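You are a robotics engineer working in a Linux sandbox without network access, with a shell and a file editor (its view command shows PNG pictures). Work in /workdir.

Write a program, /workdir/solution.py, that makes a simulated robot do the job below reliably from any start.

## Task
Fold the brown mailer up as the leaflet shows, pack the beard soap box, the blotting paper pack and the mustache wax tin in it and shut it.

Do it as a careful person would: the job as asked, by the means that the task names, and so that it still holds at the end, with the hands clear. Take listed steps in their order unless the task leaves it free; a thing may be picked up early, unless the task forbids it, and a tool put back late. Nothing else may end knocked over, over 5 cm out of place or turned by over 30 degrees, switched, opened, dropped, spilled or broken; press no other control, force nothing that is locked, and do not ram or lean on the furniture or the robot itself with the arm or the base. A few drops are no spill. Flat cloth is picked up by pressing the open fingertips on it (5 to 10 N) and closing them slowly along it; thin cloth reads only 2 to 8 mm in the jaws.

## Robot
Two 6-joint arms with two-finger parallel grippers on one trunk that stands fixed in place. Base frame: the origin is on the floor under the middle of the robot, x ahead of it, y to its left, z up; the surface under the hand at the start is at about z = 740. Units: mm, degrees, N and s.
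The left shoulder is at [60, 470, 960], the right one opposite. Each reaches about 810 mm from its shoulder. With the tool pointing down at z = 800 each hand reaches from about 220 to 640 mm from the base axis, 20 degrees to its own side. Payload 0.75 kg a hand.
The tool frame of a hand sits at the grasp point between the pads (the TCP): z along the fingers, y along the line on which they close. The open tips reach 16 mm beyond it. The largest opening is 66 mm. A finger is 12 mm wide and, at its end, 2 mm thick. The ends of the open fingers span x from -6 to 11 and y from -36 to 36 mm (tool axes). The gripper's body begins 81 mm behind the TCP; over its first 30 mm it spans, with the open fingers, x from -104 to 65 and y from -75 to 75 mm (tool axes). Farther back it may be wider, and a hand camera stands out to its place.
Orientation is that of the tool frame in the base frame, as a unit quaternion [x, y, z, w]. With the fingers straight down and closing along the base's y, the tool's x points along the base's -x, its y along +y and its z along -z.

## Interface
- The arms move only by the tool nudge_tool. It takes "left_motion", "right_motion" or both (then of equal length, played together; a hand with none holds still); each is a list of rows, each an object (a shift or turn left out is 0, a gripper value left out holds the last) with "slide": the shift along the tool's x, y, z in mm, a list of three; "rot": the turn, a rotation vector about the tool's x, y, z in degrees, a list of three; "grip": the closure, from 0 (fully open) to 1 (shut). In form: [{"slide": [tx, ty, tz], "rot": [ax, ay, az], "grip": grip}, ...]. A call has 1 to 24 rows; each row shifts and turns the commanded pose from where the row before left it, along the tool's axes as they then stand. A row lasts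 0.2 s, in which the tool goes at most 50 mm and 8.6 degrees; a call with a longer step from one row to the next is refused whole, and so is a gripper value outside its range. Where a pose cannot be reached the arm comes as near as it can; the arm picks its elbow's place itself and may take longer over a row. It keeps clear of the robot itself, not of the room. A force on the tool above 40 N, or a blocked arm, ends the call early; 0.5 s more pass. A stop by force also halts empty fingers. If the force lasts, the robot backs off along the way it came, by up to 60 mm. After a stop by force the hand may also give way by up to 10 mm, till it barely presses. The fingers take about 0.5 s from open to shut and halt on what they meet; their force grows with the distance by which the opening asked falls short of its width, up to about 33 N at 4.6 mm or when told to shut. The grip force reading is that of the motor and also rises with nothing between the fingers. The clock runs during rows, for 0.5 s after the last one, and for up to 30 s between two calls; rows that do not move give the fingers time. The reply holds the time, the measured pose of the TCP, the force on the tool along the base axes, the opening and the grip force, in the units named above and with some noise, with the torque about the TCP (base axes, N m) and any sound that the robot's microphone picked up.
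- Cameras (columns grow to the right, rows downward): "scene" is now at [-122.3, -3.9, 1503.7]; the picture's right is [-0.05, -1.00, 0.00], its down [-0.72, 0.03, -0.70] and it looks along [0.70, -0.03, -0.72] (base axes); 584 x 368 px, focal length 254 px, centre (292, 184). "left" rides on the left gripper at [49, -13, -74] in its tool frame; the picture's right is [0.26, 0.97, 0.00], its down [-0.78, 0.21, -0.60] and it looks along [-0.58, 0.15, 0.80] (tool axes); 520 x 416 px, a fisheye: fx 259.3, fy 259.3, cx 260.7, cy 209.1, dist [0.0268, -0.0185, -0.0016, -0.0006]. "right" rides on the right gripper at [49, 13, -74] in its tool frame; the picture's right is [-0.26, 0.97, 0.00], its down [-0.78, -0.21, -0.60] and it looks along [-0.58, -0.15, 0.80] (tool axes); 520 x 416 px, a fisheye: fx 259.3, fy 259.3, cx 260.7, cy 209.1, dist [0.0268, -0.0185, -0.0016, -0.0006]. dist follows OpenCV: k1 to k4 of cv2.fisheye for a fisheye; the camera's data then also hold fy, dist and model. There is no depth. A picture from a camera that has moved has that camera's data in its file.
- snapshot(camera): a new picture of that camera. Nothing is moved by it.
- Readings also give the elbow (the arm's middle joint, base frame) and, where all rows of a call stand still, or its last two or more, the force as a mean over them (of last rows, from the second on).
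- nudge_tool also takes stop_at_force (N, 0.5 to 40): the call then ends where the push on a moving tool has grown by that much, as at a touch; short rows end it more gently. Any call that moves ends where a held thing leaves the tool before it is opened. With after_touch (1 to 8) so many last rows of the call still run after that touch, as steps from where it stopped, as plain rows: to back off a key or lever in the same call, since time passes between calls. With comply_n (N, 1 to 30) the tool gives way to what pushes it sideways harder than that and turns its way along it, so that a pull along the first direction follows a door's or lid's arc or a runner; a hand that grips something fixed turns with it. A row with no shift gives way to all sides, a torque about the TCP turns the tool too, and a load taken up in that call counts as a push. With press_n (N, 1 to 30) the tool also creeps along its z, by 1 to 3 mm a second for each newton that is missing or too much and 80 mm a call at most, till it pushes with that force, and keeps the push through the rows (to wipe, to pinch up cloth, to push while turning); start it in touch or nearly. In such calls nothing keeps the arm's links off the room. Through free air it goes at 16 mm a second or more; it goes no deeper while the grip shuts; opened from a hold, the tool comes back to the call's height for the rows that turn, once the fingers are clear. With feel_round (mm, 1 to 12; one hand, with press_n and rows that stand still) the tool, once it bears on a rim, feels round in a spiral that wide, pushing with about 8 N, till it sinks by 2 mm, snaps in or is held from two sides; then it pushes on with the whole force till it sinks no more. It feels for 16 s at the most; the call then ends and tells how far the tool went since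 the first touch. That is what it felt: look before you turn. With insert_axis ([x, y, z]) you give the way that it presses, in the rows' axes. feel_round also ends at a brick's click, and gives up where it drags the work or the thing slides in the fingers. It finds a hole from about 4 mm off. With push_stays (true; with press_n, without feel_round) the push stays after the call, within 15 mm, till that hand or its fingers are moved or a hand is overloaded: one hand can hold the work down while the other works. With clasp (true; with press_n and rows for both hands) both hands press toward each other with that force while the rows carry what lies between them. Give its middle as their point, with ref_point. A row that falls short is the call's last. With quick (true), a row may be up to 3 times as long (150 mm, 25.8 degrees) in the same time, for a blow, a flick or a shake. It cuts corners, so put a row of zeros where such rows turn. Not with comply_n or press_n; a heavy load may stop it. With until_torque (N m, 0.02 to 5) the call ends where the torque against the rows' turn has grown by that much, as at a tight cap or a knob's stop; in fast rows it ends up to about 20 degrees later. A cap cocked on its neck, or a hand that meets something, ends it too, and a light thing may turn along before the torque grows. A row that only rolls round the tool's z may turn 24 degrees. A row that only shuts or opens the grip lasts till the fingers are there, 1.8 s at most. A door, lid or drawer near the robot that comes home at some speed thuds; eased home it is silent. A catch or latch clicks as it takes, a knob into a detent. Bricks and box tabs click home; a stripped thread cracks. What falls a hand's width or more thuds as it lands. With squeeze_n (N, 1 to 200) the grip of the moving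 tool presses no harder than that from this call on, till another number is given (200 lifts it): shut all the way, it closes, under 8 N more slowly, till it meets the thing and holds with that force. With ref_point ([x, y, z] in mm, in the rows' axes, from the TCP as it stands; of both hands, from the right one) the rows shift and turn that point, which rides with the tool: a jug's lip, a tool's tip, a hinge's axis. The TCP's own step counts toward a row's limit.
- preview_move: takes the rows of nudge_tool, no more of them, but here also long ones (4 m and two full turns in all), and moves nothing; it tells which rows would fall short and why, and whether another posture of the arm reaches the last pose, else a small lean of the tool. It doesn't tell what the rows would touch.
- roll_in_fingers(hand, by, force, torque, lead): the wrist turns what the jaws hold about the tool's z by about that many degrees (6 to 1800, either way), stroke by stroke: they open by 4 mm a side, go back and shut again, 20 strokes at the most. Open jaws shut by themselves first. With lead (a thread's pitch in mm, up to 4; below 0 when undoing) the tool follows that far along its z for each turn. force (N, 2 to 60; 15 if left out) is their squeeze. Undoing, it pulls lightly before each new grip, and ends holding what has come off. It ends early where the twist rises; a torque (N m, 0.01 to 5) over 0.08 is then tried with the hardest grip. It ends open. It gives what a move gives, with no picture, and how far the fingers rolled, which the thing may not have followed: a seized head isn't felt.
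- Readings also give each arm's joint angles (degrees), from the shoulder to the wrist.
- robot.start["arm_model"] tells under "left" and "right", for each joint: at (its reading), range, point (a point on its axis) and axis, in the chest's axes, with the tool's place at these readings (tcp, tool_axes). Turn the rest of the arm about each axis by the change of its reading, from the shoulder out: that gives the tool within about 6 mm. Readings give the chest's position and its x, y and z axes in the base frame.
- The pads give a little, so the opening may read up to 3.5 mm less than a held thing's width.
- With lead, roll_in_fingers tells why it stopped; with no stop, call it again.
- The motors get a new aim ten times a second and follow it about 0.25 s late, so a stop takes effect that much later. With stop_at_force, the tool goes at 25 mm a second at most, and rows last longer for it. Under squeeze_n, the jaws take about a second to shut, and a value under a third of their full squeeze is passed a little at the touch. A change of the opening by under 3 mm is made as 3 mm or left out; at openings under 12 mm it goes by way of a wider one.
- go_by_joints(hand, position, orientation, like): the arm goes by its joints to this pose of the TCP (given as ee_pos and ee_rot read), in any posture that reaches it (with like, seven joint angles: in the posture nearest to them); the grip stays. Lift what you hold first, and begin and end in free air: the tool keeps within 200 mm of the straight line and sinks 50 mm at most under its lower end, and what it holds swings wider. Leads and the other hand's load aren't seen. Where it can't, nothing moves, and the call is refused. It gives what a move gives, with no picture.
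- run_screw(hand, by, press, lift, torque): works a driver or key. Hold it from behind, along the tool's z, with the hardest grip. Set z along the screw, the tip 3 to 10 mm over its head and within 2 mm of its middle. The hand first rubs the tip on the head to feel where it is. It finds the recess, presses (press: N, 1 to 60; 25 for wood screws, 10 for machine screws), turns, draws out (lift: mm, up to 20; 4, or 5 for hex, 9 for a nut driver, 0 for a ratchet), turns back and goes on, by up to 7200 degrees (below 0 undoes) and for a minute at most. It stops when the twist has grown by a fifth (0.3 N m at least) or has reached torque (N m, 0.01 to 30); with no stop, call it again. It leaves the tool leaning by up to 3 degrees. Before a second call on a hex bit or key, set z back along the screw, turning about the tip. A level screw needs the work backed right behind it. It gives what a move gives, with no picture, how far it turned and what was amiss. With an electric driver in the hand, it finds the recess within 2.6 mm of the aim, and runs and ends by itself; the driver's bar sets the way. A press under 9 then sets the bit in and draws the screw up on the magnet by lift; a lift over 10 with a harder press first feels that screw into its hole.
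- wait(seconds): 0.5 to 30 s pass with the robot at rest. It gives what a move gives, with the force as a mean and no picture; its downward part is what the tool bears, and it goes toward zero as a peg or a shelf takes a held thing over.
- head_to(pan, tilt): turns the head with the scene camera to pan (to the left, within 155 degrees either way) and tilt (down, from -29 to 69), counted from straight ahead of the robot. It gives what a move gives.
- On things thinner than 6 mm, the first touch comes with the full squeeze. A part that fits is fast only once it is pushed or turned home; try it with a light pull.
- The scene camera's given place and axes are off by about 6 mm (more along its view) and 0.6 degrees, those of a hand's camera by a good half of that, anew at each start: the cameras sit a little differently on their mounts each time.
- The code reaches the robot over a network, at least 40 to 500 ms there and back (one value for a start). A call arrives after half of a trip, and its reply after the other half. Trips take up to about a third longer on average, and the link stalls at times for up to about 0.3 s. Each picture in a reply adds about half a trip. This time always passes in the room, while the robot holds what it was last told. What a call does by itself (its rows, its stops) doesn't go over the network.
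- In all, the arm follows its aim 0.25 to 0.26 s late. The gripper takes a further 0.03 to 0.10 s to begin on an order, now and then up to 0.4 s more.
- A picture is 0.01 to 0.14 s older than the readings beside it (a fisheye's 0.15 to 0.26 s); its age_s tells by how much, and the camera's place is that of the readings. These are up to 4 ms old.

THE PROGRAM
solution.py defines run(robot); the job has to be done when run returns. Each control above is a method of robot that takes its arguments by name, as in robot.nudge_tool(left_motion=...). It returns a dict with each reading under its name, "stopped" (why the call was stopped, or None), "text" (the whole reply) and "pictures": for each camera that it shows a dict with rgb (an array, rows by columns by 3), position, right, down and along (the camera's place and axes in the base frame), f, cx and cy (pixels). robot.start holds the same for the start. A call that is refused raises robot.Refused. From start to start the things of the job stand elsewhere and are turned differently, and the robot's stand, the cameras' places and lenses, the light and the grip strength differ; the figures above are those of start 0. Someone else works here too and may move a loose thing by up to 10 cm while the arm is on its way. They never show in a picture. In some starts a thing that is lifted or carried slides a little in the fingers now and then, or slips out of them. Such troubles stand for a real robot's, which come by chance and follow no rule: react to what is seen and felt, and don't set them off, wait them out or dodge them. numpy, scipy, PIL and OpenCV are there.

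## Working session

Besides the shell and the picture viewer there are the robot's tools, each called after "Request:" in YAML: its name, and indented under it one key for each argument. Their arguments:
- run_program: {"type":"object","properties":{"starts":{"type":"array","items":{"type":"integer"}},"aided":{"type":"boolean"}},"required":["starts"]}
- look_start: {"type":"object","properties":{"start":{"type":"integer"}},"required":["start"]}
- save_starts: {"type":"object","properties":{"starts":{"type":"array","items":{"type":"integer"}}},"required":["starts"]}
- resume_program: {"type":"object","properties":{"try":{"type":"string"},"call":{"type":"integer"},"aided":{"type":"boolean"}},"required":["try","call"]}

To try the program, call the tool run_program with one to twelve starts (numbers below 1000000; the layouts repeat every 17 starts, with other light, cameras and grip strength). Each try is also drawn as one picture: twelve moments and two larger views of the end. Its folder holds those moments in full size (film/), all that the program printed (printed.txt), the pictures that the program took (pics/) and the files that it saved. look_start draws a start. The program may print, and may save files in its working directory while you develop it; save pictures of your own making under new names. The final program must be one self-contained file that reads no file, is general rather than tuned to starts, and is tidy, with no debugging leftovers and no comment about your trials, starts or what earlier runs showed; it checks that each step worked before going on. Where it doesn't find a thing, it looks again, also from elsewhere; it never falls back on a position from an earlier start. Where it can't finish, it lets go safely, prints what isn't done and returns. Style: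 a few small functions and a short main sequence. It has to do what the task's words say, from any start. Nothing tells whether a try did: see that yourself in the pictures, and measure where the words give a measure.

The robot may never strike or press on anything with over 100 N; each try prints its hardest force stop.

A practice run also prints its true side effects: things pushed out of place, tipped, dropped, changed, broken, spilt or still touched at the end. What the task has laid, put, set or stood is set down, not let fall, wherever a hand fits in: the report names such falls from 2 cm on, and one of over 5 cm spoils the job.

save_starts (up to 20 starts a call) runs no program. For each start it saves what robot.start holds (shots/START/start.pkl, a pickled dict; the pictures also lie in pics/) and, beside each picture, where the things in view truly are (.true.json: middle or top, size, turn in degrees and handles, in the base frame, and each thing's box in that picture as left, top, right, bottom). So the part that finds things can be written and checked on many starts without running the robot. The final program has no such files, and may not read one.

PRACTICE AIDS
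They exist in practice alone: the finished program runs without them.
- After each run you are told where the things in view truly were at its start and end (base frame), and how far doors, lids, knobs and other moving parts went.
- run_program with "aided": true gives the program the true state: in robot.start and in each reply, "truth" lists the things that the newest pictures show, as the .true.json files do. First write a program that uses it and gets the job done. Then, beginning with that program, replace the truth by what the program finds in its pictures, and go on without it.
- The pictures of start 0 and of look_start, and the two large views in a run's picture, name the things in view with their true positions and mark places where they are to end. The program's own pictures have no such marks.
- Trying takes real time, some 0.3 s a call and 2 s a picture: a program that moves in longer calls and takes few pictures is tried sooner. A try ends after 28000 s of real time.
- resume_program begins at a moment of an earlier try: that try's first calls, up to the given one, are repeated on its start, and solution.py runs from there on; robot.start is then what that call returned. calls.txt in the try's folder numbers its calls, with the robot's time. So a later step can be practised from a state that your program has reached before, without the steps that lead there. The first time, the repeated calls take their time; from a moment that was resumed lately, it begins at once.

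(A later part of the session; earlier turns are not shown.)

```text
start 117: the program ran to its end; ended at 1678 s after 1045 calls; force stops 0; side effects: none; picture: runs/071_start117/film.png
truly, at the start (base frame, mm): brown mailer middle [318.0, -7.0, 741.0], turned -86.0 degrees; beard soap box middle [407.0, 363.0, 750.0], turned -117.0 degrees; brown mailer inside top [322.0, -7.0, 743.0], turned -86.0 degrees; blotting paper pack middle [553.0, 312.0, 749.0], turned 105.0 degrees; mustache wax tin middle [384.0, -289.0, 749.0], turned -163.0 degrees; brown mailer left inner wall middle [305.0, 186.0, 741.0], turned to 0.0 degrees (shut 90.0, open 0.0); brown mailer left wall top middle [307.0, 152.0, 741.0], turned to 0.0 degrees (shut 90.0, open 0.0); brown mailer right outer wall middle [326.0, -132.0, 741.0], turned to -0.0 degrees (shut 90.0, open 0.0); brown mailer left back ear middle [397.0, 113.0, 741.0], turned to 0.0 degrees (shut 90.0, open 0.0); brown mailer left outer wall middle [309.0, 117.0, 741.0], turned to -0.0 degrees (shut 90.0, open 0.0); brown mailer right wall top middle [328.0, -167.0, 741.0], turned to 0.0 degrees (shut 90.0, open 0.0); brown mailer right back ear middle [412.0, -116.0, 741.0], turned to 0.0 degrees (shut 90.0, open 0.0); brown mailer right inner wall middle [331.0, -201.0, 741.0], turned to 0.0 degrees (shut 90.0, open 0.0); brown mailer right front ear middle [239.0, -128.0, 741.0], turned to -0.0 degrees (shut 90.0, open 0.0); brown mailer left lid wing middle [485.0, 109.0, 741.0], turned to 0.0 degrees (shut 90.0, open 0.0); brown mailer back wall middle [406.0, -1.0, 741.0], turned to -0.0 degrees (shut 90.0, open 0.0)
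truly, at the end (base frame, mm): brown mailer left wall top middle [365.0, 109.0, 805.0], turned to 89.8 degrees (shut 90.0, open 0.0); brown mailer right wall top middle [365.0, -71.0, 804.0], turned to 92.2 degrees (shut 90.0, open 0.0); brown mailer left outer wall middle [365.0, 112.0, 773.0], turned to 89.6 degrees (shut 90.0, open 0.0); brown mailer left lid wing middle [366.0, 99.0, 779.0], turned to 93.7 degrees (shut 90.0, open 0.0); brown mailer left inner wall middle [365.0, 105.0, 774.0], turned to 89.6 degrees (shut 90.0, open 0.0); brown mailer right outer wall middle [365.0, -75.0, 773.0], turned to 89.6 degrees (shut 90.0, open 0.0); brown mailer right lid wing middle [366.0, -63.0, 779.0], turned to 90.8 degrees (shut 90.0, open 0.0); brown mailer right inner wall middle [365.0, -67.0, 773.0], turned to 87.1 degrees (shut 90.0, open 0.0); brown mailer lid middle [366.0, 19.0, 802.0], turned to 91.5 degrees (shut 90.0, open 0.0); brown mailer front wall middle [308.0, 19.0, 773.0], turned to 89.4 degrees (shut 90.0, open 0.0); brown mailer back wall middle [421.0, 19.0, 773.0], turned to 90.9 degrees (shut 90.0, open 0.0); leaflet middle [722.0, 97.0, 873.0], turned -88.0 degrees
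truly, parts that move: brown mailer left inner wall turns from 90 (shut) to 0 (open) degrees: 0 at the start, 0 to 109.3 on the way, 89.6 at the end; brown mailer left wall top turns from 90 (shut) to 0 (open) degrees: 0 at the start, 0 to 99 on the way, 89.8 at the end; brown mailer right outer wall turns from 90 (shut) to 0 (open) degrees: -0 at the start, -0.1 to 90.4 on the way, 89.6 at the end; brown mailer left back ear turns from 90 (shut) to 0 (open) degrees: 0 at the start, -56.7 to 154.1 on the way, 89.5 at the end; brown mailer left outer wall turns from 90 (shut) to 0 (open) degrees: -0 at the start, -0 to 90.5 on the way, 89.6 at the end; brown mailer right wall top turns from 90 (shut) to 0 (open) degrees: 0 at the start, 0 to 99.5 on the way, 92.2 at the end; brown mailer right back ear turns from 90 (shut) to 0 (open) degrees: 0 at the start, -55.4 to 153.7 on the way, 89.5 at the end; brown mailer right inner wall turns from 90 (shut) to 0 (open) degrees: 0 at the start, -0.1 to 110.2 on the way, 87.1 at the end

start 118: the program ran to its end; ended at 1943 s after 1123 calls; force stops 0; side effects: none; picture: runs/071_start118/film.png
truly, at the start (base frame, mm): brown mailer middle [338.0, 62.0, 741.0], turned -125.0 degrees; beard soap box middle [393.0, 386.0, 750.0], turned -134.0 degrees; brown mailer inside top [341.0, 60.0, 743.0], turned -125.0 degrees; blotting paper pack middle [290.0, 294.0, 749.0], turned 72.0 degrees; mustache wax tin middle [464.0, -222.0, 749.0], turned -35.0 degrees; brown mailer right back ear middle [344.0, -81.0, 741.0], turned to 0.0 degrees (shut 90.0, open 0.0); brown mailer right outer wall middle [267.0, -41.0, 741.0], turned to -0.0 degrees (shut 90.0, open 0.0); brown mailer right lid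 wing middle [422.0, -123.0, 741.0], turned to 0.0 degrees (shut 90.0, open 0.0); brown mailer right wall top middle [247.0, -69.0, 741.0], turned to 0.0 degrees (shut 90.0, open 0.0); brown mailer back wall middle [410.0, 13.0, 741.0], turned to -0.0 degrees (shut 90.0, open 0.0); brown mailer right inner wall middle [228.0, -98.0, 741.0], turned to 0.0 degrees (shut 90.0, open 0.0); brown mailer lid middle [482.0, -36.0, 741.0], turned to -0.0 degrees (shut 90.0, open 0.0); brown mailer left inner wall middle [448.0, 222.0, 741.0], turned to 0.0 degrees (shut 90.0, open 0.0); brown mailer right front ear middle [201.0, 17.0, 741.0], turned to -0.0 degrees (shut 90.0, open 0.0); brown mailer left wall top middle [428.0, 194.0, 741.0], turned to 0.0 degrees (shut 90.0, open 0.0); brown mailer left front ear middle [332.0, 206.0, 741.0], turned to -0.0 degrees (shut 90.0, open 0.0)
truly, at the end (base frame, mm): brown mailer right wall top middle [368.0, -76.0, 804.0], turned to 90.8 degrees (shut 90.0, open 0.0); brown mailer left wall top middle [365.0, 104.0, 805.0], turned to 87.4 degrees (shut 90.0, open 0.0); brown mailer right outer wall middle [368.0, -80.0, 773.0], turned to 89.6 degrees (shut 90.0, open 0.0); brown mailer right lid wing middle [369.0, -67.0, 779.0], turned to 92.6 degrees (shut 90.0, open 0.0); brown mailer left outer wall middle [364.0, 108.0, 773.0], turned to 89.6 degrees (shut 90.0, open 0.0); brown mailer right inner wall middle [368.0, -72.0, 773.0], turned to 88.6 degrees (shut 90.0, open 0.0); brown mailer left lid wing middle [366.0, 94.0, 779.0], turned to 94.3 degrees (shut 90.0, open 0.0); brown mailer left inner wall middle [365.0, 100.0, 774.0], turned to 91.9 degrees (shut 90.0, open 0.0); brown mailer lid middle [367.0, 14.0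, 802.0], turned to 91.5 degrees (shut 90.0, open 0.0); brown mailer front wall middle [310.0, 13.0, 773.0], turned to 89.3 degrees (shut 90.0, open 0.0); brown mailer back wall middle [422.0, 15.0, 773.0], turned to 90.9 degrees (shut 90.0, open 0.0)
truly, parts that move: brown mailer right back ear turns from 90 (shut) to 0 (open) degrees: 0 at the start, -49.7 to 152.7 on the way, 89.5 at the end; brown mailer right outer wall turns from 90 (shut) to 0 (open) degrees: -0 at the start, -0.1 to 90.4 on the way, 89.6 at the end; brown mailer right lid wing turns from 90 (shut) to 0 (open) degrees: 0 at the start, -0.1 to 158.7 on the way, 92.6 at the end; brown mailer right wall top turns from 90 (shut) to 0 (open) degrees: 0 at the start, 0 to 98.2 on the way, 90.8 at the end; brown mailer back wall turns from 90 (shut) to 0 (open) degrees: -0 at the start, -0 to 153.6 on the way, 90.9 at the end; brown mailer right inner wall turns from 90 (shut) to 0 (open) degrees: 0 at the start, -0.1 to 110.9 on the way, 88.6 at the end; brown mailer lid turns from 90 (shut) to 0 (open) degrees: -0 at the start, -4.2 to 91.5 on the way, 91.5 at the end; brown mailer left inner wall turns from 90 (shut) to 0 (open) degrees: 0 at the start, -0.1 to 110.1 on the way, 91.9 at the end

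start 119: the program ran to its end; ended at 1988 s after 1221 calls; force stops 0; side effects: none; picture: runs/071_start119/film.png
truly, at the start (base frame, mm): brown mailer middle [321.0, 63.0, 741.0], turned -73.0 degrees; beard soap box middle [294.0, 372.0, 750.0], turned -165.0 degrees; brown mailer inside top [324.0, 64.0, 743.0], turned -73.0 degrees; blotting paper pack middle [563.0, 300.0, 749.0], turned 128.0 degrees; mustache wax tin middle [278.0, -213.0, 749.0], turned -14.0 degrees; brown mailer left lid wing middle [456.0, 215.0, 741.0], turned to 0.0 degrees (shut 90.0, open 0.0); brown mailer left back ear middle [369.0, 198.0, 741.0], turned to 0.0 degrees (shut 90.0, open 0.0); brown mailer left inner wall middle [263.0, 249.0, 741.0], turned to 0.0 degrees (shut 90.0, open 0.0); brown mailer left wall top middle [273.0, 216.0, 741.0], turned to 0.0 degrees (shut 90.0, open 0.0); brown mailer left outer wall middle [284.0, 182.0, 741.0], turned to -0.0 degrees (shut 90.0, open 0.0); brown mailer right front ear middle [272.0, -72.0, 741.0], turned to -0.0 degrees (shut 90.0, open 0.0); brown mailer front wall middle [237.0, 37.0, 741.0], turned to 0.0 degrees (shut 90.0, open 0.0); brown mailer right outer wall middle [358.0, -56.0, 741.0], turned to -0.0 degrees (shut 90.0, open 0.0); brown mailer right wall top middle [368.0, -90.0, 741.0], turned to 0.0 degrees (shut 90.0, open 0.0); brown mailer lid middle [487.0, 115.0, 741.0], turned to -0.0 degrees (shut 90.0, open 0.0); brown mailer back wall middle [405.0, 89.0, 741.0], turned to -0.0 degrees (shut 90.0, open 0.0)
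truly, at the end (base frame, mm): brown mailer left wall top middle [363.0, 99.0, 805.0], turned to 88.0 degrees (shut 90.0, open 0.0); brown mailer right wall top middle [364.0, -81.0, 804.0], turned to 91.3 degrees (shut 90.0, open 0.0); brown mailer left outer wall middle [363.0, 103.0, 773.0], turned to 89.6 degrees (shut 90.0, open 0.0); brown mailer left lid wing middle [365.0, 90.0, 779.0], turned to 91.7 degrees (shut 90.0, open 0.0); brown mailer left inner wall middle [363.0, 95.0, 774.0], turned to 91.4 degrees (shut 90.0, open 0.0); brown mailer right outer wall middle [364.0, -85.0, 773.0], turned to 89.6 degrees (shut 90.0, open 0.0); brown mailer right lid wing middle [365.0, -72.0, 779.0], turned to 93.6 degrees (shut 90.0, open 0.0); brown mailer right inner wall middle [364.0, -77.0, 773.0], turned to 88.0 degrees (shut 90.0, open 0.0); brown mailer lid middle [364.0, 9.0, 802.0], turned to 91.5 degrees (shut 90.0, open 0.0); brown mailer front wall middle [307.0, 9.0, 773.0], turned to 89.4 degrees (shut 90.0, open 0.0); brown mailer back wall middle [420.0, 9.0, 773.0], turned to 90.9 degrees (shut 90.0, open 0.0); leaflet middle [740.0, 121.0, 873.0], turned -90.0 degrees
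truly, parts that move: brown mailer left lid wing turns from 90 (shut) to 0 (open) degrees: 0 at the start, -0.6 to 157.2 on the way, 91.7 at the end; brown mailer left back ear turns from 90 (shut) to 0 (open) degrees: 0 at the start, -46 to 150.9 on the way, 89.5 at the end; brown mailer left inner wall turns from 90 (shut) to 0 (open) degrees: 0 at the start, -0.1 to 110.5 on the way, 91.4 at the end; brown mailer left wall top turns from 90 (shut) to 0 (open) degrees: 0 at the start, 0 to 99.1 on the way, 88 at the end; brown mailer left outer wall turns from 90 (shut) to 0 (open) degrees: -0 at the start, -0 to 90.6 on the way, 89.6 at the end; brown mailer right front ear turns from 90 (shut) to 0 (open) degrees: -0 at the start, -62.9 to 158.7 on the way, 89.5 at the end; brown mailer front wall turns from 90 (shut) to 0 (open) degrees: 0 at the start, 0 to 156.3 on the way, 89.4 at the end; brown mailer right outer wall turns from 90 (shut) to 0 (open) degrees: -0 at the start, -0.1 to 90.4 on the way, 89.6 at the end

start 120: the program ran to its end; ended at 1668 s after 1075 calls; force stops 0; side effects: none; picture: runs/071_start120/film.png
truly, at the start (base frame, mm): brown mailer middle [326.0, 64.0, 741.0], turned -79.0 degrees; beard soap box middle [432.0, 296.0, 750.0], turned -53.0 degrees; brown mailer inside top [330.0, 65.0, 743.0], turned -79.0 degrees; blotting paper pack middle [487.0, 423.0, 749.0], turned -43.0 degrees; mustache wax tin middle [432.0, -266.0, 749.0], turned 56.0 degrees; brown mailer left lid wing middle [477.0, 201.0, 741.0], turned to 0.0 degrees (shut 90.0, open 0.0); brown mailer left back ear middle [389.0, 194.0, 741.0], turned to 0.0 degrees (shut 90.0, open 0.0); brown mailer right front ear middle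 [263.0, -65.0, 741.0], turned to -0.0 degrees (shut 90.0, open 0.0); brown mailer right outer wall middle [350.0, -58.0, 741.0], turned to -0.0 degrees (shut 90.0, open 0.0); brown mailer left inner wall middle [289.0, 255.0, 741.0], turned to 0.0 degrees (shut 90.0, open 0.0); brown mailer right wall top middle [356.0, -93.0, 741.0], turned to 0.0 degrees (shut 90.0, open 0.0); brown mailer left wall top middle [295.0, 221.0, 741.0], turned to 0.0 degrees (shut 90.0, open 0.0); brown mailer right inner wall middle [363.0, -126.0, 741.0], turned to 0.0 degrees (shut 90.0, open 0.0); brown mailer front wall middle [240.0, 48.0, 741.0], turned to 0.0 degrees (shut 90.0, open 0.0); brown mailer left outer wall middle [302.0, 187.0, 741.0], turned to -0.0 degrees (shut 90.0, open 0.0); brown mailer lid middle [497.0, 97.0, 741.0], turned to -0.0 degrees (shut 90.0, open 0.0)
truly, at the end (base frame, mm): brown mailer left wall top middle [363.0, 105.0, 805.0], turned to 88.9 degrees (shut 90.0, open 0.0); brown mailer right wall top middle [368.0, -76.0, 804.0], turned to 91.4 degrees (shut 90.0, open 0.0); brown mailer left outer wall middle [363.0, 108.0, 773.0], turned to 89.6 degrees (shut 90.0, open 0.0); brown mailer left lid wing middle [364.0, 95.0, 779.0], turned to 92.2 degrees (shut 90.0, open 0.0); brown mailer left inner wall middle [363.0, 101.0, 774.0], turned to 90.5 degrees (shut 90.0, open 0.0); brown mailer right outer wall middle [368.0, -79.0, 773.0], turned to 89.6 degrees (shut 90.0, open 0.0); brown mailer right lid wing middle [369.0, -67.0, 779.0], turned to 91.6 degrees (shut 90.0, open 0.0); brown mailer right inner wall middle [368.0, -72.0, 773.0], turned to 87.9 degrees (shut 90.0, open 0.0); brown mailer lid middle [366.0, 14.0, 802.0],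 turned to 91.5 degrees (shut 90.0, open 0.0); brown mailer front wall middle [309.0, 13.0, 773.0], turned to 89.4 degrees (shut 90.0, open 0.0); brown mailer back wall middle [421.0, 16.0, 773.0], turned to 90.9 degrees (shut 90.0, open 0.0)
truly, parts that move: brown mailer left lid wing turns from 90 (shut) to 0 (open) degrees: 0 at the start, -0.1 to 158.4 on the way, 92.2 at the end; brown mailer left back ear turns from 90 (shut) to 0 (open) degrees: 0 at the start, -55.4 to 155.4 on the way, 89.5 at the end; brown mailer right front ear turns from 90 (shut) to 0 (open) degrees: -0 at the start, -69.6 to 158.5 on the way, 89.5 at the end; brown mailer right outer wall turns from 90 (shut) to 0 (open) degrees: -0 at the start, -0.1 to 90.4 on the way, 89.6 at the end; brown mailer left inner wall turns from 90 (shut) to 0 (open) degrees: 0 at the start, -0.1 to 109.9 on the way, 90.5 at the end; brown mailer right wall top turns from 90 (shut) to 0 (open) degrees: 0 at the start, 0 to 98.2 on the way, 91.4 at the end; brown mailer left wall top turns from 90 (shut) to 0 (open) degrees: 0 at the start, 0 to 98.9 on the way, 88.9 at the end; brown mailer right inner wall turns from 90 (shut) to 0 (open) degrees: 0 at the start, -0.1 to 110.2 on the way, 87.9 at the end

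start 121: the program ran to its end; ended at 1967 s after 1178 calls; force stops 0; side effects: none; picture: runs/071_start121/film.png
truly, at the start (base frame, mm): brown mailer middle [304.0, 24.0, 741.0], turned -53.0 degrees; beard soap box middle [506.0, 433.0, 750.0], turned -14.0 degrees; brown mailer inside top [307.0, 26.0, 743.0], turned -53.0 degrees; blotting paper pack middle [417.0, 326.0, 749.0], turned 148.0 degrees; mustache wax tin middle [507.0, -234.0, 749.0], turned -134.0 degrees; brown mailer right outer wall middle [379.0, -76.0, 741.0], turned to -0.0 degrees (shut 90.0, open 0.0); brown mailer right wall top middle [400.0, -104.0, 741.0], turned to 0.0 degrees (shut 90.0, open 0.0); brown mailer right front ear middle [303.0, -120.0, 741.0], turned to -0.0 degrees (shut 90.0, open 0.0); brown mailer right inner wall middle [420.0, -132.0, 741.0], turned to 0.0 degrees (shut 90.0, open 0.0); brown mailer right back ear middle [442.0, -16.0, 741.0], turned to 0.0 degrees (shut 90.0, open 0.0); brown mailer front wall middle [234.0, -29.0, 741.0], turned to 0.0 degrees (shut 90.0, open 0.0); brown mailer back wall middle [375.0, 77.0, 741.0], turned to -0.0 degrees (shut 90.0, open 0.0); brown mailer left lid wing middle [381.0, 213.0, 741.0], turned to 0.0 degrees (shut 90.0, open 0.0); brown mailer left back ear middle [305.0, 168.0, 741.0], turned to 0.0 degrees (shut 90.0, open 0.0); brown mailer right lid wing middle [507.0, 44.0, 741.0], turned to 0.0 degrees (shut 90.0, open 0.0); brown mailer lid middle [444.0, 128.0, 741.0], turned to -0.0 degrees (shut 90.0, open 0.0)
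truly, at the end (base frame, mm): brown mailer left wall top middle [373.0, 99.0, 805.0], turned to 89.1 degrees (shut 90.0, open 0.0); brown mailer right wall top middle [368.0, -81.0, 804.0], turned to 92.3 degrees (shut 90.0, open 0.0); brown mailer left outer wall middle [373.0, 102.0, 773.0], turned to 89.6 degrees (shut 90.0, open 0.0); brown mailer right outer wall middle [368.0, -85.0, 773.0], turned to 89.6 degrees (shut 90.0, open 0.0); brown mailer left lid wing middle [374.0, 90.0, 779.0], turned to 91.7 degrees (shut 90.0, open 0.0); brown mailer right lid wing middle [370.0, -72.0, 779.0], turned to 92.7 degrees (shut 90.0, open 0.0); brown mailer left inner wall middle [373.0, 95.0, 774.0], turned to 90.2 degrees (shut 90.0, open 0.0); brown mailer right inner wall middle [369.0, -77.0, 773.0], turned to 87.0 degrees (shut 90.0, open 0.0); brown mailer lid middle [371.0, 9.0, 802.0], turned to 91.5 degrees (shut 90.0, open 0.0); brown mailer front wall middle [314.0, 10.0, 773.0], turned to 89.4 degrees (shut 90.0, open 0.0); brown mailer back wall middle [427.0, 7.0, 773.0], turned to 90.9 degrees (shut 90.0, open 0.0); leaflet middle [718.0, 75.0, 873.0], turned -87.0 degrees
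truly, parts that move: brown mailer right outer wall turns from 90 (shut) to 0 (open) degrees: -0 at the start, -0.1 to 90.4 on the way, 89.6 at the end; brown mailer right wall top turns from 90 (shut) to 0 (open) degrees: 0 at the start, 0 to 99.5 on the way, 92.3 at the end; brown mailer right front ear turns from 90 (shut) to 0 (open) degrees: -0 at the start, -68.5 to 157.2 on the way, 89.6 at the end; brown mailer right inner wall turns from 90 (shut) to 0 (open) degrees: 0 at the start, -0.1 to 106.9 on the way, 87 at the end; brown mailer right back ear turns from 90 (shut) to 0 (open) degrees: 0 at the start, -62.6 to 151.8 on the way, 89.5 at the end; brown mailer front wall turns from 90 (shut) to 0 (open) degrees: 0 at the start, 0 to 158 on the way, 89.4 at the end; brown mailer back wall turns from 90 (shut) to 0 (open) degrees: -0 at the start, -0 to 157.6 on the way, 90.9 at the end; brown mailer left lid wing turns from 90 (shut) to 0 (open) degrees: 0 at the start, -0.2 to 157.2 on the way, 91.7 at the end

start 122: the program ran to its end; ended at 2265 s after 1532 calls; force stops 3, the hardest at 40 N; side effects: none; picture: runs/071_start122/film.png
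truly, at the start (base frame, mm): brown mailer middle [262.0, 169.0, 741.0], turned -58.0 degrees; beard soap box middle [298.0, 400.0, 750.0], turned 59.0 degrees; brown mailer inside top [265.0, 172.0, 743.0], turned -58.0 degrees; blotting paper pack middle [432.0, 460.0, 749.0], turned 112.0 degrees; mustache wax tin middle [362.0, -213.0, 749.0], turned -57.0 degrees; brown mailer right front ear middle [249.0, 26.0, 741.0], turned to -0.0 degrees (shut 90.0, open 0.0); brown mailer right outer wall middle [328.0, 63.0, 741.0], turned to -0.0 degrees (shut 90.0, open 0.0); brown mailer right wall top middle [346.0, 34.0, 741.0], turned to 0.0 degrees (shut 90.0, open 0.0); brown mailer right inner wall middle [364.0, 5.0, 741.0], turned to 0.0 degrees (shut 90.0, open 0.0); brown mailer right back ear middle [396.0, 118.0, 741.0], turned to 0.0 degrees (shut 90.0, open 0.0); brown mailer front wall middle [187.0, 123.0, 741.0], turned to 0.0 degrees (shut 90.0, open 0.0); brown mailer back wall middle [337.0, 216.0, 741.0], turned to -0.0 degrees (shut 90.0, open 0.0); brown mailer left lid wing middle [355.0, 351.0, 741.0], turned to 0.0 degrees (shut 90.0, open 0.0); brown mailer right lid wing middle [466.0, 172.0, 741.0], turned to 0.0 degrees (shut 90.0, open 0.0); brown mailer left back ear middle [275.0, 313.0, 741.0], turned to 0.0 degrees (shut 90.0, open 0.0); brown mailer lid middle [410.0, 262.0, 741.0], turned to -0.0 degrees (shut 90.0, open 0.0)
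truly, at the end (base frame, mm): brown mailer right wall top middle [368.0, -82.0, 804.0], turned to 91.2 degrees (shut 90.0, open 0.0); brown mailer left wall top middle [370.0, 99.0, 805.0], turned to 87.5 degrees (shut 90.0, open 0.0); brown mailer right outer wall middle [368.0, -85.0, 773.0], turned to 89.6 degrees (shut 90.0, open 0.0); brown mailer left outer wall middle [370.0, 102.0, 773.0], turned to 89.6 degrees (shut 90.0, open 0.0); brown mailer right lid wing middle [369.0, -72.0, 779.0], turned to 93.7 degrees (shut 90.0, open 0.0); brown mailer left lid wing middle [371.0, 90.0, 779.0], turned to 92.3 degrees (shut 90.0, open 0.0); brown mailer right inner wall middle [368.0, -78.0, 773.0], turned to 88.2 degrees (shut 90.0, open 0.0); brown mailer left inner wall middle [370.0, 95.0, 774.0], turned to 91.8 degrees (shut 90.0, open 0.0); brown mailer lid middle [370.0, 9.0, 802.0], turned to 91.5 degrees (shut 90.0, open 0.0); brown mailer front wall middle [312.0, 9.0, 773.0], turned to 89.4 degrees (shut 90.0, open 0.0); brown mailer back wall middle [425.0, 8.0, 773.0], turned to 90.9 degrees (shut 90.0, open 0.0); leaflet middle [707.0, 107.0, 873.0], turned -92.0 degrees
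truly, parts that move: brown mailer right front ear turns from 90 (shut) to 0 (open) degrees: -0 at the start, -68.2 to 154.9 on the way, 89.5 at the end; brown mailer right outer wall turns from 90 (shut) to 0 (open) degrees: -0 at the start, -0.1 to 90.4 on the way, 89.6 at the end; brown mailer right wall top turns from 90 (shut) to 0 (open) degrees: 0 at the start, 0 to 98.6 on the way, 91.2 at the end; brown mailer right inner wall turns from 90 (shut) to 0 (open) degrees: 0 at the start, -0.2 to 111 on the way, 88.2 at the end; brown mailer right back ear turns from 90 (shut) to 0 (open) degrees: 0 at the start, -62.9 to 154.1 on the way, 89.5 at the end; brown mailer front wall turns from 90 (shut) to 0 (open) degrees: 0 at the start, 0 to 157.9 on the way, 89.4 at the end; brown mailer back wall turns from 90 (shut) to 0 (open) degrees: -0 at the start, -0 to 157.8 on the way, 90.9 at the end; brown mailer left lid wing turns from 90 (shut) to 0 (open) degrees: 0 at the start, -0.4 to 158.5 on the way, 92.3 at the end

start 123: the program ran to its end; ended at 2200 s after 1154 calls; force stops 0; side effects: none; picture: runs/071_start123/film.png
truly, at the start (base frame, mm): brown mailer middle [298.0, 93.0, 741.0], turned -116.0 degrees; beard soap box middle [472.0, 318.0, 750.0], turned 56.0 degrees; brown mailer inside top [301.0, 91.0, 743.0], turned -116.0 degrees; blotting paper pack middle [363.0, 453.0, 749.0], turned 28.0 degrees; mustache wax tin middle [289.0, -332.0, 749.0], turned 94.0 degrees; brown mailer left inner wall middle [384.0, 267.0, 741.0], turned to 0.0 degrees (shut 90.0, open 0.0); brown mailer right back ear middle [324.0, -49.0, 741.0], turned to 0.0 degrees (shut 90.0, open 0.0); brown mailer left wall top middle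 [368.0, 236.0, 741.0], turned to 0.0 degrees (shut 90.0, open 0.0); brown mailer back wall middle [377.0, 54.0, 741.0], turned to -0.0 degrees (shut 90.0, open 0.0); brown mailer right lid wing middle [408.0, -79.0, 741.0], turned to 0.0 degrees (shut 90.0, open 0.0); brown mailer lid middle [454.0, 15.0, 741.0], turned to -0.0 degrees (shut 90.0, open 0.0); brown mailer left outer wall middle [353.0, 205.0, 741.0], turned to -0.0 degrees (shut 90.0, open 0.0); brown mailer right outer wall middle [242.0, -19.0, 741.0], turned to -0.0 degrees (shut 90.0, open 0.0); brown mailer left front ear middle [271.0, 234.0, 741.0], turned to -0.0 degrees (shut 90.0, open 0.0); brown mailer right wall top middle [227.0, -50.0, 741.0], turned to 0.0 degrees (shut 90.0, open 0.0); brown mailer right inner wall middle [211.0, -81.0, 741.0], turned to 0.0 degrees (shut 90.0, open 0.0)
truly, at the end (base frame, mm): brown mailer right wall top middle [371.0, -83.0, 804.0], turned to 90.7 degrees (shut 90.0, open 0.0); brown mailer left wall top middle [373.0, 97.0, 805.0], turned to 89.6 degrees (shut 90.0, open 0.0); brown mailer right outer wall middle [371.0, -86.0, 773.0], turned to 89.6 degrees (shut 90.0, open 0.0); brown mailer right lid wing middle [372.0, -74.0, 779.0], turned to 93.1 degrees (shut 90.0, open 0.0); brown mailer right inner wall middle [371.0, -79.0, 773.0], turned to 88.6 degrees (shut 90.0, open 0.0); brown mailer left outer wall middle [373.0, 101.0, 773.0], turned to 89.6 degrees (shut 90.0, open 0.0); brown mailer left lid wing middle [374.0, 88.0, 779.0], turned to 93.5 degrees (shut 90.0, open 0.0); brown mailer left inner wall middle [373.0, 94.0, 774.0], turned to 89.7 degrees (shut 90.0, open 0.0); brown mailer lid middle [372.0, 7.0, 802.0], turned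 to 91.5 degrees (shut 90.0, open 0.0); brown mailer front wall middle [315.0, 8.0, 773.0], turned to 89.3 degrees (shut 90.0, open 0.0)
truly, parts that move: brown mailer left inner wall turns from 90 (shut) to 0 (open) degrees: 0 at the start, -0.1 to 110.3 on the way, 89.7 at the end; brown mailer right back ear turns from 90 (shut) to 0 (open) degrees: 0 at the start, -65.7 to 155.7 on the way, 89.5 at the end; brown mailer left wall top turns from 90 (shut) to 0 (open) degrees: 0 at the start, 0 to 98.7 on the way, 89.6 at the end; brown mailer back wall turns from 90 (shut) to 0 (open) degrees: -0 at the start, -0 to 158.5 on the way, 90.9 at the end; brown mailer right lid wing turns from 90 (shut) to 0 (open) degrees: 0 at the start, 0 to 159 on the way, 93.1 at the end; brown mailer lid turns from 90 (shut) to 0 (open) degrees: -0 at the start, -11.5 to 91.5 on the way, 91.5 at the end; brown mailer left outer wall turns from 90 (shut) to 0 (open) degrees: -0 at the start, -0 to 90.4 on the way, 89.6 at the end; brown mailer right outer wall turns from 90 (shut) to 0 (open) degrees: -0 at the start, -0.1 to 90.5 on the way, 89.6 at the end

start 124: the program ran to its end; ended at 1774 s after 1142 calls; force stops 0; side effects: none; picture: runs/071_start124/film.png
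truly, at the start (base frame, mm): brown mailer middle [286.0, -6.0, 741.0], turned -73.0 degrees; beard soap box middle [555.0, 399.0, 750.0], turned 2.0 degrees; brown mailer inside top [290.0, -5.0, 743.0], turned -73.0 degrees; blotting paper pack middle [320.0, 297.0, 749.0], turned 103.0 degrees; mustache wax tin middle [311.0, -330.0, 749.0], turned -166.0 degrees; brown mailer left lid wing middle [422.0, 146.0, 741.0], turned to 0.0 degrees (shut 90.0, open 0.0); brown mailer left back ear middle [335.0, 130.0, 741.0], turned to 0.0 degrees (shut 90.0, open 0.0); brown mailer right outer wall middle [323.0, -125.0, 741.0], turned to -0.0 degrees (shut 90.0, open 0.0); brown mailer right wall top middle [333.0, -159.0, 741.0], turned to 0.0 degrees (shut 90.0, open 0.0); brown mailer right back ear middle [403.0, -90.0, 741.0], turned to 0.0 degrees (shut 90.0, open 0.0); brown mailer right inner wall middle [343.0, -191.0, 741.0], turned to 0.0 degrees (shut 90.0, open 0.0); brown mailer right front ear middle [237.0, -141.0, 741.0], turned to -0.0 degrees (shut 90.0, open 0.0); brown mailer left inner wall middle [229.0, 180.0, 741.0], turned to 0.0 degrees (shut 90.0, open 0.0); brown mailer left wall top middle [239.0, 147.0, 741.0], turned to 0.0 degrees (shut 90.0, open 0.0); brown mailer left outer wall middle [250.0, 114.0, 741.0], turned to -0.0 degrees (shut 90.0, open 0.0); brown mailer lid middle [453.0, 45.0, 741.0], turned to -0.0 degrees (shut 90.0, open 0.0)
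truly, at the end (base frame, mm): brown mailer left wall top middle [378.0, 108.0, 804.0], turned to 92.9 degrees (shut 90.0, open 0.0); brown mailer right wall top middle [371.0, -73.0, 804.0], turned to 92.6 degrees (shut 90.0, open 0.0); brown mailer left outer wall middle [378.0, 111.0, 773.0], turned to 89.6 degrees (shut 90.0, open 0.0); brown mailer left lid wing middle [379.0, 98.0, 779.0], turned to 92.7 degrees (shut 90.0, open 0.0); brown mailer left inner wall middle [378.0, 104.0, 773.0], turned to 86.5 degrees (shut 90.0, open 0.0); brown mailer right outer wall middle [371.0, -76.0, 773.0], turned to 89.6 degrees (shut 90.0, open 0.0); brown mailer right lid wing middle [372.0, -64.0, 779.0], turned to 89.9 degrees (shut 90.0, open 0.0); brown mailer right inner wall middle [371.0, -69.0, 773.0], turned to 86.8 degrees (shut 90.0, open 0.0); brown mailer lid middle [375.0, 18.0, 802.0], turned to 91.5 degrees (shut 90.0, open 0.0); brown mailer front wall middle [318.0, 20.0, 773.0], turned to 89.4 degrees (shut 90.0, open 0.0); brown mailer tuck flap middle [321.0, 20.0, 772.0], turned to 88.1 degrees (shut 90.0, open 0.0); brown mailer back wall middle [430.0, 15.0, 773.0], turned to 90.9 degrees (shut 90.0, open 0.0); leaflet middle [720.0, 104.0, 873.0], turned -86.0 degrees
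truly, parts that move: brown mailer left lid wing turns from 90 (shut) to 0 (open) degrees: 0 at the start, -0.2 to 159.2 on the way, 92.7 at the end; brown mailer left back ear turns from 90 (shut) to 0 (open) degrees: 0 at the start, -67.8 to 154.1 on the way, 89.5 at the end; brown mailer right outer wall turns from 90 (shut) to 0 (open) degrees: -0 at the start, -0.1 to 90.4 on the way, 89.6 at the end; brown mailer right wall top turns from 90 (shut) to 0 (open) degrees: 0 at the start, 0 to 98.2 on the way, 92.6 at the end; brown mailer right back ear turns from 90 (shut) to 0 (open) degrees: 0 at the start, -67.8 to 151.8 on the way, 89.5 at the end; brown mailer right inner wall turns from 90 (shut) to 0 (open) degrees: 0 at the start, -0.1 to 109.4 on the way, 86.8 at the end; brown mailer right front ear turns from 90 (shut) to 0 (open) degrees: -0 at the start, -66.3 to 156.1 on the way, 89.5 at the end; brown mailer left inner wall turns from 90 (shut) to 0 (open) degrees: 0 at the start, -0.1 to 110 on the way, 86.5 at the end

start 125: the program ran to its end; ended at 1740 s after 1138 calls; force stops 0; side effects: none; picture: runs/071_start125/film.png
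truly, at the start (base frame, mm): brown mailer middle [310.0, 95.0, 741.0], turned -105.0 degrees; beard soap box middle [475.0, 303.0, 750.0], turned 72.0 degrees; brown mailer inside top [314.0, 94.0, 743.0], turned -105.0 degrees; blotting paper pack middle [359.0, 413.0, 749.0], turned 150.0 degrees; mustache wax tin middle [437.0, -261.0, 749.0], turned -22.0 degrees; brown mailer right back ear middle [363.0, -39.0, 741.0], turned to 0.0 degrees (shut 90.0, open 0.0); brown mailer right outer wall middle [277.0, -26.0, 741.0], turned to -0.0 degrees (shut 90.0, open 0.0); brown mailer right wall top middle [268.0, -59.0, 741.0], turned to 0.0 degrees (shut 90.0, open 0.0); brown mailer right lid wing middle [451.0, -53.0, 741.0], turned to 0.0 degrees (shut 90.0, open 0.0); brown mailer right inner wall middle [259.0, -92.0, 741.0], turned to 0.0 degrees (shut 90.0, open 0.0); brown mailer back wall middle [395.0, 71.0, 741.0], turned to -0.0 degrees (shut 90.0, open 0.0); brown mailer lid middle [478.0, 48.0, 741.0], turned to -0.0 degrees (shut 90.0, open 0.0); brown mailer right front ear middle [196.0, 7.0, 741.0], turned to -0.0 degrees (shut 90.0, open 0.0); brown mailer left inner wall middle [362.0, 282.0, 741.0], turned to 0.0 degrees (shut 90.0, open 0.0); brown mailer left wall top middle [353.0, 249.0, 741.0], turned to 0.0 degrees (shut 90.0, open 0.0); brown mailer left outer wall middle [343.0, 215.0, 741.0], turned to -0.0 degrees (shut 90.0, open 0.0)
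truly, at the end (base frame, mm): brown mailer right wall top middle [369.0, -81.0, 804.0], turned to 90.9 degrees (shut 90.0, open 0.0); brown mailer left wall top middle [370.0, 99.0, 805.0], turned to 90.2 degrees (shut 90.0, open 0.0); brown mailer right outer wall middle [369.0, -85.0, 773.0], turned to 89.6 degrees (shut 90.0, open 0.0); brown mailer right lid wing middle [371.0, -72.0, 779.0], turned to 92.3 degrees (shut 90.0, open 0.0); brown mailer right inner wall middle [369.0, -78.0, 773.0], turned to 88.4 degrees (shut 90.0, open 0.0); brown mailer left outer wall middle [370.0, 102.0, 773.0], turned to 89.6 degrees (shut 90.0, open 0.0); brown mailer left lid wing middle [371.0, 89.0, 779.0], turned to 93.9 degrees (shut 90.0, open 0.0); brown mailer left inner wall middle [370.0, 95.0, 774.0], turned to 89.2 degrees (shut 90.0, open 0.0); brown mailer lid middle [370.0, 9.0, 802.0], turned to 91.5 degrees (shut 90.0, open 0.0); brown mailer front wall middle [313.0, 9.0, 773.0], turned to 89.4 degrees (shut 90.0, open 0.0); brown mailer back wall middle [426.0, 9.0, 773.0], turned to 90.9 degrees (shut 90.0, open 0.0); leaflet middle [731.0, -69.0, 873.0], turned -104.0 degrees
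truly, parts that move: brown mailer right back ear turns from 90 (shut) to 0 (open) degrees: 0 at the start, -51.8 to 153.7 on the way, 89.5 at the end; brown mailer right outer wall turns from 90 (shut) to 0 (open) degrees: -0 at the start, -0.1 to 90.4 on the way, 89.6 at the end; brown mailer right wall top turns from 90 (shut) to 0 (open) degrees: 0 at the start, 0 to 99.4 on the way, 90.9 at the end; brown mailer right lid wing turns from 90 (shut) to 0 (open) degrees: 0 at the start, -1.2 to 158.5 on the way, 92.3 at the end; brown mailer right inner wall turns from 90 (shut) to 0 (open) degrees: 0 at the start, -0.1 to 110.4 on the way, 88.4 at the end; brown mailer back wall turns from 90 (shut) to 0 (open) degrees: -0 at the start, -0 to 154.3 on the way, 90.9 at the end; brown mailer lid turns from 90 (shut) to 0 (open) degrees: -0 at the start, -5.2 to 91.5 on the way, 91.5 at the end; brown mailer right front ear turns from 90 (shut) to 0 (open) degrees: -0 at the start, -69.9 to 157.7 on the way, 89.5 at the end
```

```bash
cd /workdir && dev/ss 71 116 | tail -80
```

```text
/workdir/runs/071_start116
[9] T cal
[15] down beard soap box [-0.1  1.4  0.9] 41.2 [-1.4  0.   4.8]
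[16] see scene beard None
[20] down blotting paper pack [-2.1  2.5  0.2] 36.3 [-2.5  2.1  9. ]
[24] PRINT clear the bench: the mustache wax tin is not where it was
[27] shares 0.98 0.94 0.95 err [0. 0. 0.]
[27] T clear the bench
[28] see scene beard None
[32] see scene beard None
[38] down mustache wax tin [-2.   0.3 -2. ] 39.9 [-1.7 -0.5  6.4]
[39] see scene musta None
[40] see left musta None
[41] see scene musta None
[45] shares 0.97 0.95 0.94 err [ 0.1  0.1 -0. ]
[45] T clear the bench
[46] see scene beard None
[50] see scene beard None
[56] shares 0.98 0.95 0.94 err [ 0.5  0.1 -0. ]
[56] T clear the bench
[57] see scene beard None
[60] see scene musta None
[61] see left musta None
[63] see scene beard None
[67] see right musta None
[67] PRINT clear the bench: a move was stopped: out of reach
[70] shares 0.98 0.95 0.94 err [ 0.4  0.  -0. ]
[70] T clear the bench
[71] see scene beard None
[75] see scene beard None
[79] see left musta None
[79] PRINT clear the bench: a move was stopped: out of reach
[82] shares 0.98 0.95 0.94 err [ 0.4  0.1 -0. ]
[82] T clear the bench
[83] see scene beard None
[86] see scene musta None
[87] see left musta None
[88] ERR ['main:1927', 'get_ready:1792', 'achieve:1717'] Unfinished('could not clear the bench')
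```

```bash
cd /workdir && cat src/85_pack.py
```

```text
# ---------------------------------------------------------------- picking and placing

SLOT = {SOAP: (2, 48), PAPER: (-6, 1), TIN: (14, -52)}
LEAN = {SOAP: 16, PAPER: 8, TIN: -16}
GRASP_HEIGHT, TILT = 5.0, 15.0
HAND_BOXES = np.array([[(-14, -46, -15), (16, 46, 17)], [(-29, -62, -72), (31, 62, -15)], [(-116, -78, -230), (71, 78, -68)]])


def look_for(rig, camera, name):
    picture = rig.picture(camera)
    view = rig.belief.camera(camera, picture)
    thing = find_thing(picture, view, name, False) or find_thing(picture, view, name, True)
    report(rig, camera, name, thing)
    return thing


def locate(rig, name):
    """Look for a thing from the head, then from each hand. While it lies still, a close look at it counts for more."""
    thing = look_for(rig, "scene", name)
    for x, y in ((380, 400), (480, 260), (340, 200)):
        for hand, s in SIDE.items():
            if thing is None:
                rig.swing(hand, at(attitude(180), (x, y * s, 1000), OPENING))
                thing = look_for(rig, hand, name) or look_for(rig, "scene", name)
                rig.swing(hand, post(hand))
    if thing is None:
        raise Unfinished(f"the {name} is nowhere to be seen")
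    close = rig.close_looks.get(name)
    return close if close and np.linalg.norm(close.place - thing.place) < 20 else thing


def bearing(hand, point):
    x, y = (point - shoulder(hand))[:2]
    return np.degrees(np.arctan2(y, x))


def grasp_way(thing, heading, tilt, gap=OPENING):
    return at(attitude(heading, tilt, heading + 180), thing.place + GRASP_HEIGHT * UP, gap)


def choose_grasp(rig, thing, tilts):
    """The hand, heading and tilt that reach a thing across its width with the most room."""
    poses = fold(rig.belief.angles())
    card = np.concatenate([apply(rig.belief.box() @ poses[n], EDGE_POINT[EDGE_PANEL == k]) for k, n in enumerate(NAMES)])
    ledge = [(175, y, 825) for y in range(-600, 600, 10)]
    obstacles = np.concatenate([card[card[:, 2] > TABLE + 6], ledge])
    headings = range(0, 360, 15) if thing.name == TIN else (thing.heading, thing.heading + 180)
    options = []
    for hand in SIDE:
        for heading in headings:
            for tilt in tilts:
                ways = [grasp_way(thing, heading, tilt).shifted(z * UP) for z in (0, 35, 70, 120)]
                inside = [apply(inv(way.tool), obstacles)[:, None] for way in ways]
                if all(room(hand, way.tool) > 0 for way in ways[:3]) and not any(
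                        np.all((p > HAND_BOXES[:, 0]) & (p < HAND_BOXES[:, 1]), 2).any() for p in inside):
                    twist = (SIDE[hand] * (heading - bearing(hand, thing.place))) % 360
                    score = min(room(hand, ways[0].tool), 8) - abs(tilt - TILT) - abs(twist - 70) / 20 + SIDE[hand] * thing.place[1] / 10
                    options.append((score, hand, heading, tilt))
    return max(options)[1:] if options else None


def pick(rig, thing, hand, heading, tilt):
    """Hover, look again and take hold. Returns the thing as it lay and the heading of the hand."""
    arm = rig.arms[hand]
    rig.hands[hand].swing(grasp_way(thing, heading, tilt).shifted(150 * UP))
    rig.close_looks[thing.name], sure = None, False
    for height in (100, 65, 35):
        rig.go(hand, grasp_way(thing, heading, tilt).shifted(height * UP), step=25)
        seen = look_for(rig, hand, thing.name)
        if seen:
            rig.close_looks[thing.name], shift = seen, np.linalg.norm(seen.place - thing.place)
            turned = 0 if thing.name == TIN else (seen.heading - heading + 90) % 180 - 90
            if shift > 30 or abs(turned) > 20:
                raise Unfinished(f"the {thing.name} is not where it was")
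            thing, heading, sure = seen, heading + turned, shift < 9 or height == 35
    if not sure:
        raise Unfinished(f"the {thing.name} is not seen lying under the hand")
    way = grasp_way(thing, heading, tilt)
    rig.go(hand, way.shifted(8 * UP), step=10)
    if arm.force[2] > 10:
        raise Unfinished(f"the {thing.name} is under a finger")
    rig.settle(hand, 1.5)
    rig.go(hand, way, step=5)
    rig.grip(hand, 0)
    rig.carrying, rig.close_looks[thing.name] = hand, None
    rig.go(hand, arm.way.shifted(30 * UP), step=10)
    check_hold(arm, thing)
    return thing, heading


def check_hold(arm, thing):
    if abs(arm.gap - thing.size[1] + 1) > 6:
        raise Unfinished(f"the {thing.name} is not in the fingers")


def carry(rig, hand, start, end, point, tilt):
    """Move a held thing level to a point, and there turn the hand to a heading the way that the wrist can go."""
    origin = apply(rig.arms[hand].way.tool, TIP)
    first, last = (start - bearing(hand, origin)) % 360, (end - bearing(hand, point)) % 360
    stages = [(place, first) for place in np.linspace(origin, point, 4)[1:]]
    stages += [(point, twist) for twist in np.linspace(first, last, 2 + int(abs(last - first) / 20))[1:]]
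    headings = [bearing(hand, place) + twist for place, twist in stages]
    rig.go(hand, *[at(attitude(h, tilt, h + 180), place) for h, (place, _) in zip(headings, stages)])


def set_down(rig, hand, way, thing):
    """Lower a held thing until it stands, and let go."""
    arm = rig.arms[hand]
    rig.go(hand, way.shifted(22 * UP), step=10)
    rig.settle(hand, 1.5)
    check_hold(arm, thing)
    rig.feel(hand, way.shifted(16 * UP), 3.0, reach=28, step=1.5)
    say('down', thing.name, arm.tip() - apply(way.tool, TIP), arm.gap, arm.force)
    rig.go(hand, arm.way.shifted(1 * UP))
    rig.carrying = None
    rig.grip(hand, thing.size[1] + 3)
    rig.go(hand, arm.way.shifted(-25 * arm.way.tool[:3, 2]), step=6)


def put_in(rig, hand, thing, heading):
    """Carry a held thing over the side wall and set it in its place, the hand leaning away from what is beside it."""
    hand = rig.hands[hand]
    u, v = SLOT[thing.name] * hand.mirror[:2]
    lean, tilt = LEAN[thing.name] * hand.side, TILT + max(u - 4, 0) / 2
    stance = 0, np.hypot(tilt, lean), np.degrees(np.arctan2(-lean, -tilt))
    carry(rig, hand.name, heading, rig.belief.place()[2], apply(rig.belief.box(), (-40, 310 * hand.side, 35)), TILT)
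    over = (-6, 175, 35), (-6, 150, 85), (-6, v - 1.5 * lean, 85)
    hand.go(*[hand.way(np.array(point), (0, TILT, 180)) for point in over], step=20)
    check_hold(hand.arm, thing)
    rig.look(hand.name)
    hand.go(hand.way(np.array([u - 4, v - lean, 60]), stance))
    set_down(rig, hand.name, hand.way(np.array([u, v, GRASP_HEIGHT + CARD / 2]), stance), thing)
    hand.go(hand.way(np.array([-6, v - 1.5 * lean, 90]), stance, hand.arm.way.gap))
    hand.leave((-15, 60, 80))


def slide(rig, name, start, end):
    """Draw a thing in or beside the mailer to another place, with the fingertips on its top."""
    side = "left" if start[1] > -15 else "right"
    hand, stance, above = rig.hands[side], (20, 45, 110), (-10, 30, 50)
    if abs(start[1]) < FLOOR_V:
        rig.hands[OTHER[side]].hold_ridge()
        stance, above = (0, 20, 180), (-15, 0, 50)
    start, end = start * hand.mirror[:2], end * hand.mirror[:2]
    hand.land(start, stance, 8, above, height=42, reach=38)
    shift, rest = hand.along((*(end - start), 0)), hand.arm.way
    hand.go(rest.shifted(shift, force=rest.force + 0.5 * unit(shift)), step=6)
    watch(hand, hand)
    hand.leave((0, 0, 30), above)


def out_of_the_way(rig, place):
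    """Whether a thing there is clear of the hands' work and of the blank on its way to the bench."""
    stages = np.linspace(rig.belief.place(), NEAR, 6)
    swept = np.concatenate([apply(box_at(stage), EDGE_POINT) for stage in stages])
    return abs(place[1]) > 335 and np.linalg.norm((swept - place)[:, :2], axis=1).min() > 50


def park(rig, thing, others):
    """Set a thing down beside the work, turned so that it is easy to take again."""
    grasp = choose_grasp(rig, thing, (15, 5, 25, 35, 45, -15, -25, -35, -45))
    if grasp is None:
        raise Unfinished(f"no hand gets at the {thing.name}")
    hand, heading, tilt = grasp
    thing, heading = pick(rig, thing, hand, heading, tilt)
    places = [np.array([x, y * SIDE[hand], TABLE]) for x in range(300, 541, 20) for y in range(365, 486, 30)]
    place = min(places, key=lambda p: np.linalg.norm(p - thing.place) + 1000 * (not out_of_the_way(rig, p))
                + 10 * sum(max(0, 100 - np.linalg.norm(p - other.place)) for other in others))
    twist = (SIDE[hand] * (heading - bearing(hand, thing.place))) % 360
    end = bearing(hand, place) + SIDE[hand] * np.clip(twist, 50, 310)
    carry(rig, hand, heading, end, place + 35 * UP, tilt)
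    set_down(rig, hand, at(attitude(end, tilt, end + 180), place + GRASP_HEIGHT * UP), thing)
    rig.hands[hand].leave((0, 0, 110))


def in_the_way(rig):
    things = [locate(rig, name) for name in SIZE]
    return [t for t in things if not out_of_the_way(rig, t.place)], things


def clear_bench(rig):
    near, things = in_the_way(rig)
    for thing in near:
        park(rig, thing, [t for t in things if t is not thing])
        things = [locate(rig, name) if name == thing.name else t for name, t in zip(SIZE, things)]


def pack(rig, name, waiting):
    """Put a thing in the mailer. One that lies badly for that is first moved to where it lies better."""
    thing = locate(rig, name)
    grasp, (u, v, _) = choose_grasp(rig, thing, [TILT]), apply(inv(rig.belief.box()), thing.place)
    if grasp is not None:
        put_in(rig, grasp[0], *pick(rig, thing, *grasp))
    elif FLOOR_V < abs(v) < 190 and u < FLOOR_U:
        slide(rig, name, (u, v), (-30, 240 * np.sign(v)))
    else:
        park(rig, thing, [locate(rig, other) for other in waiting])


def place_inside(rig, name):
    """Where the last pictures show a thing in the mailer, or None. Walls hide parts of it, so each only tells a bearing."""
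    weights, places = [], []
    for camera, picture in rig.pictures.items():
        view = rig.belief.camera(camera, picture)
        for place, _, _ in patches(picture, view, name, TABLE + CARD):
            place, eye = apply(inv(rig.belief.box()), [place, view[:3, 3]])[:, :2]
            if abs(place[0]) < FLOOR_U and abs(place[1]) < 80:
                weights.append(np.eye(2) - 0.98 * np.outer(unit(place - eye), unit(place - eye)))
                places.append(weights[-1] @ place)
    return np.linalg.solve(sum(weights), sum(places)) if len(places) > 1 else None


def arrange(rig, names):
    """Draw back to its place what lies so far off that a wing or the next thing would come down on it."""
    for name in 2 * names:
        place = place_inside(rig, name)
        say('lies', name[:5], place)
        if place is not None and np.any(np.abs(place - SLOT[name]) > (16, 12 if name == PAPER else 5)):
            attempt(rig, f"shift the {name}", lambda: slide(rig, name, place, SLOT[name]))
```

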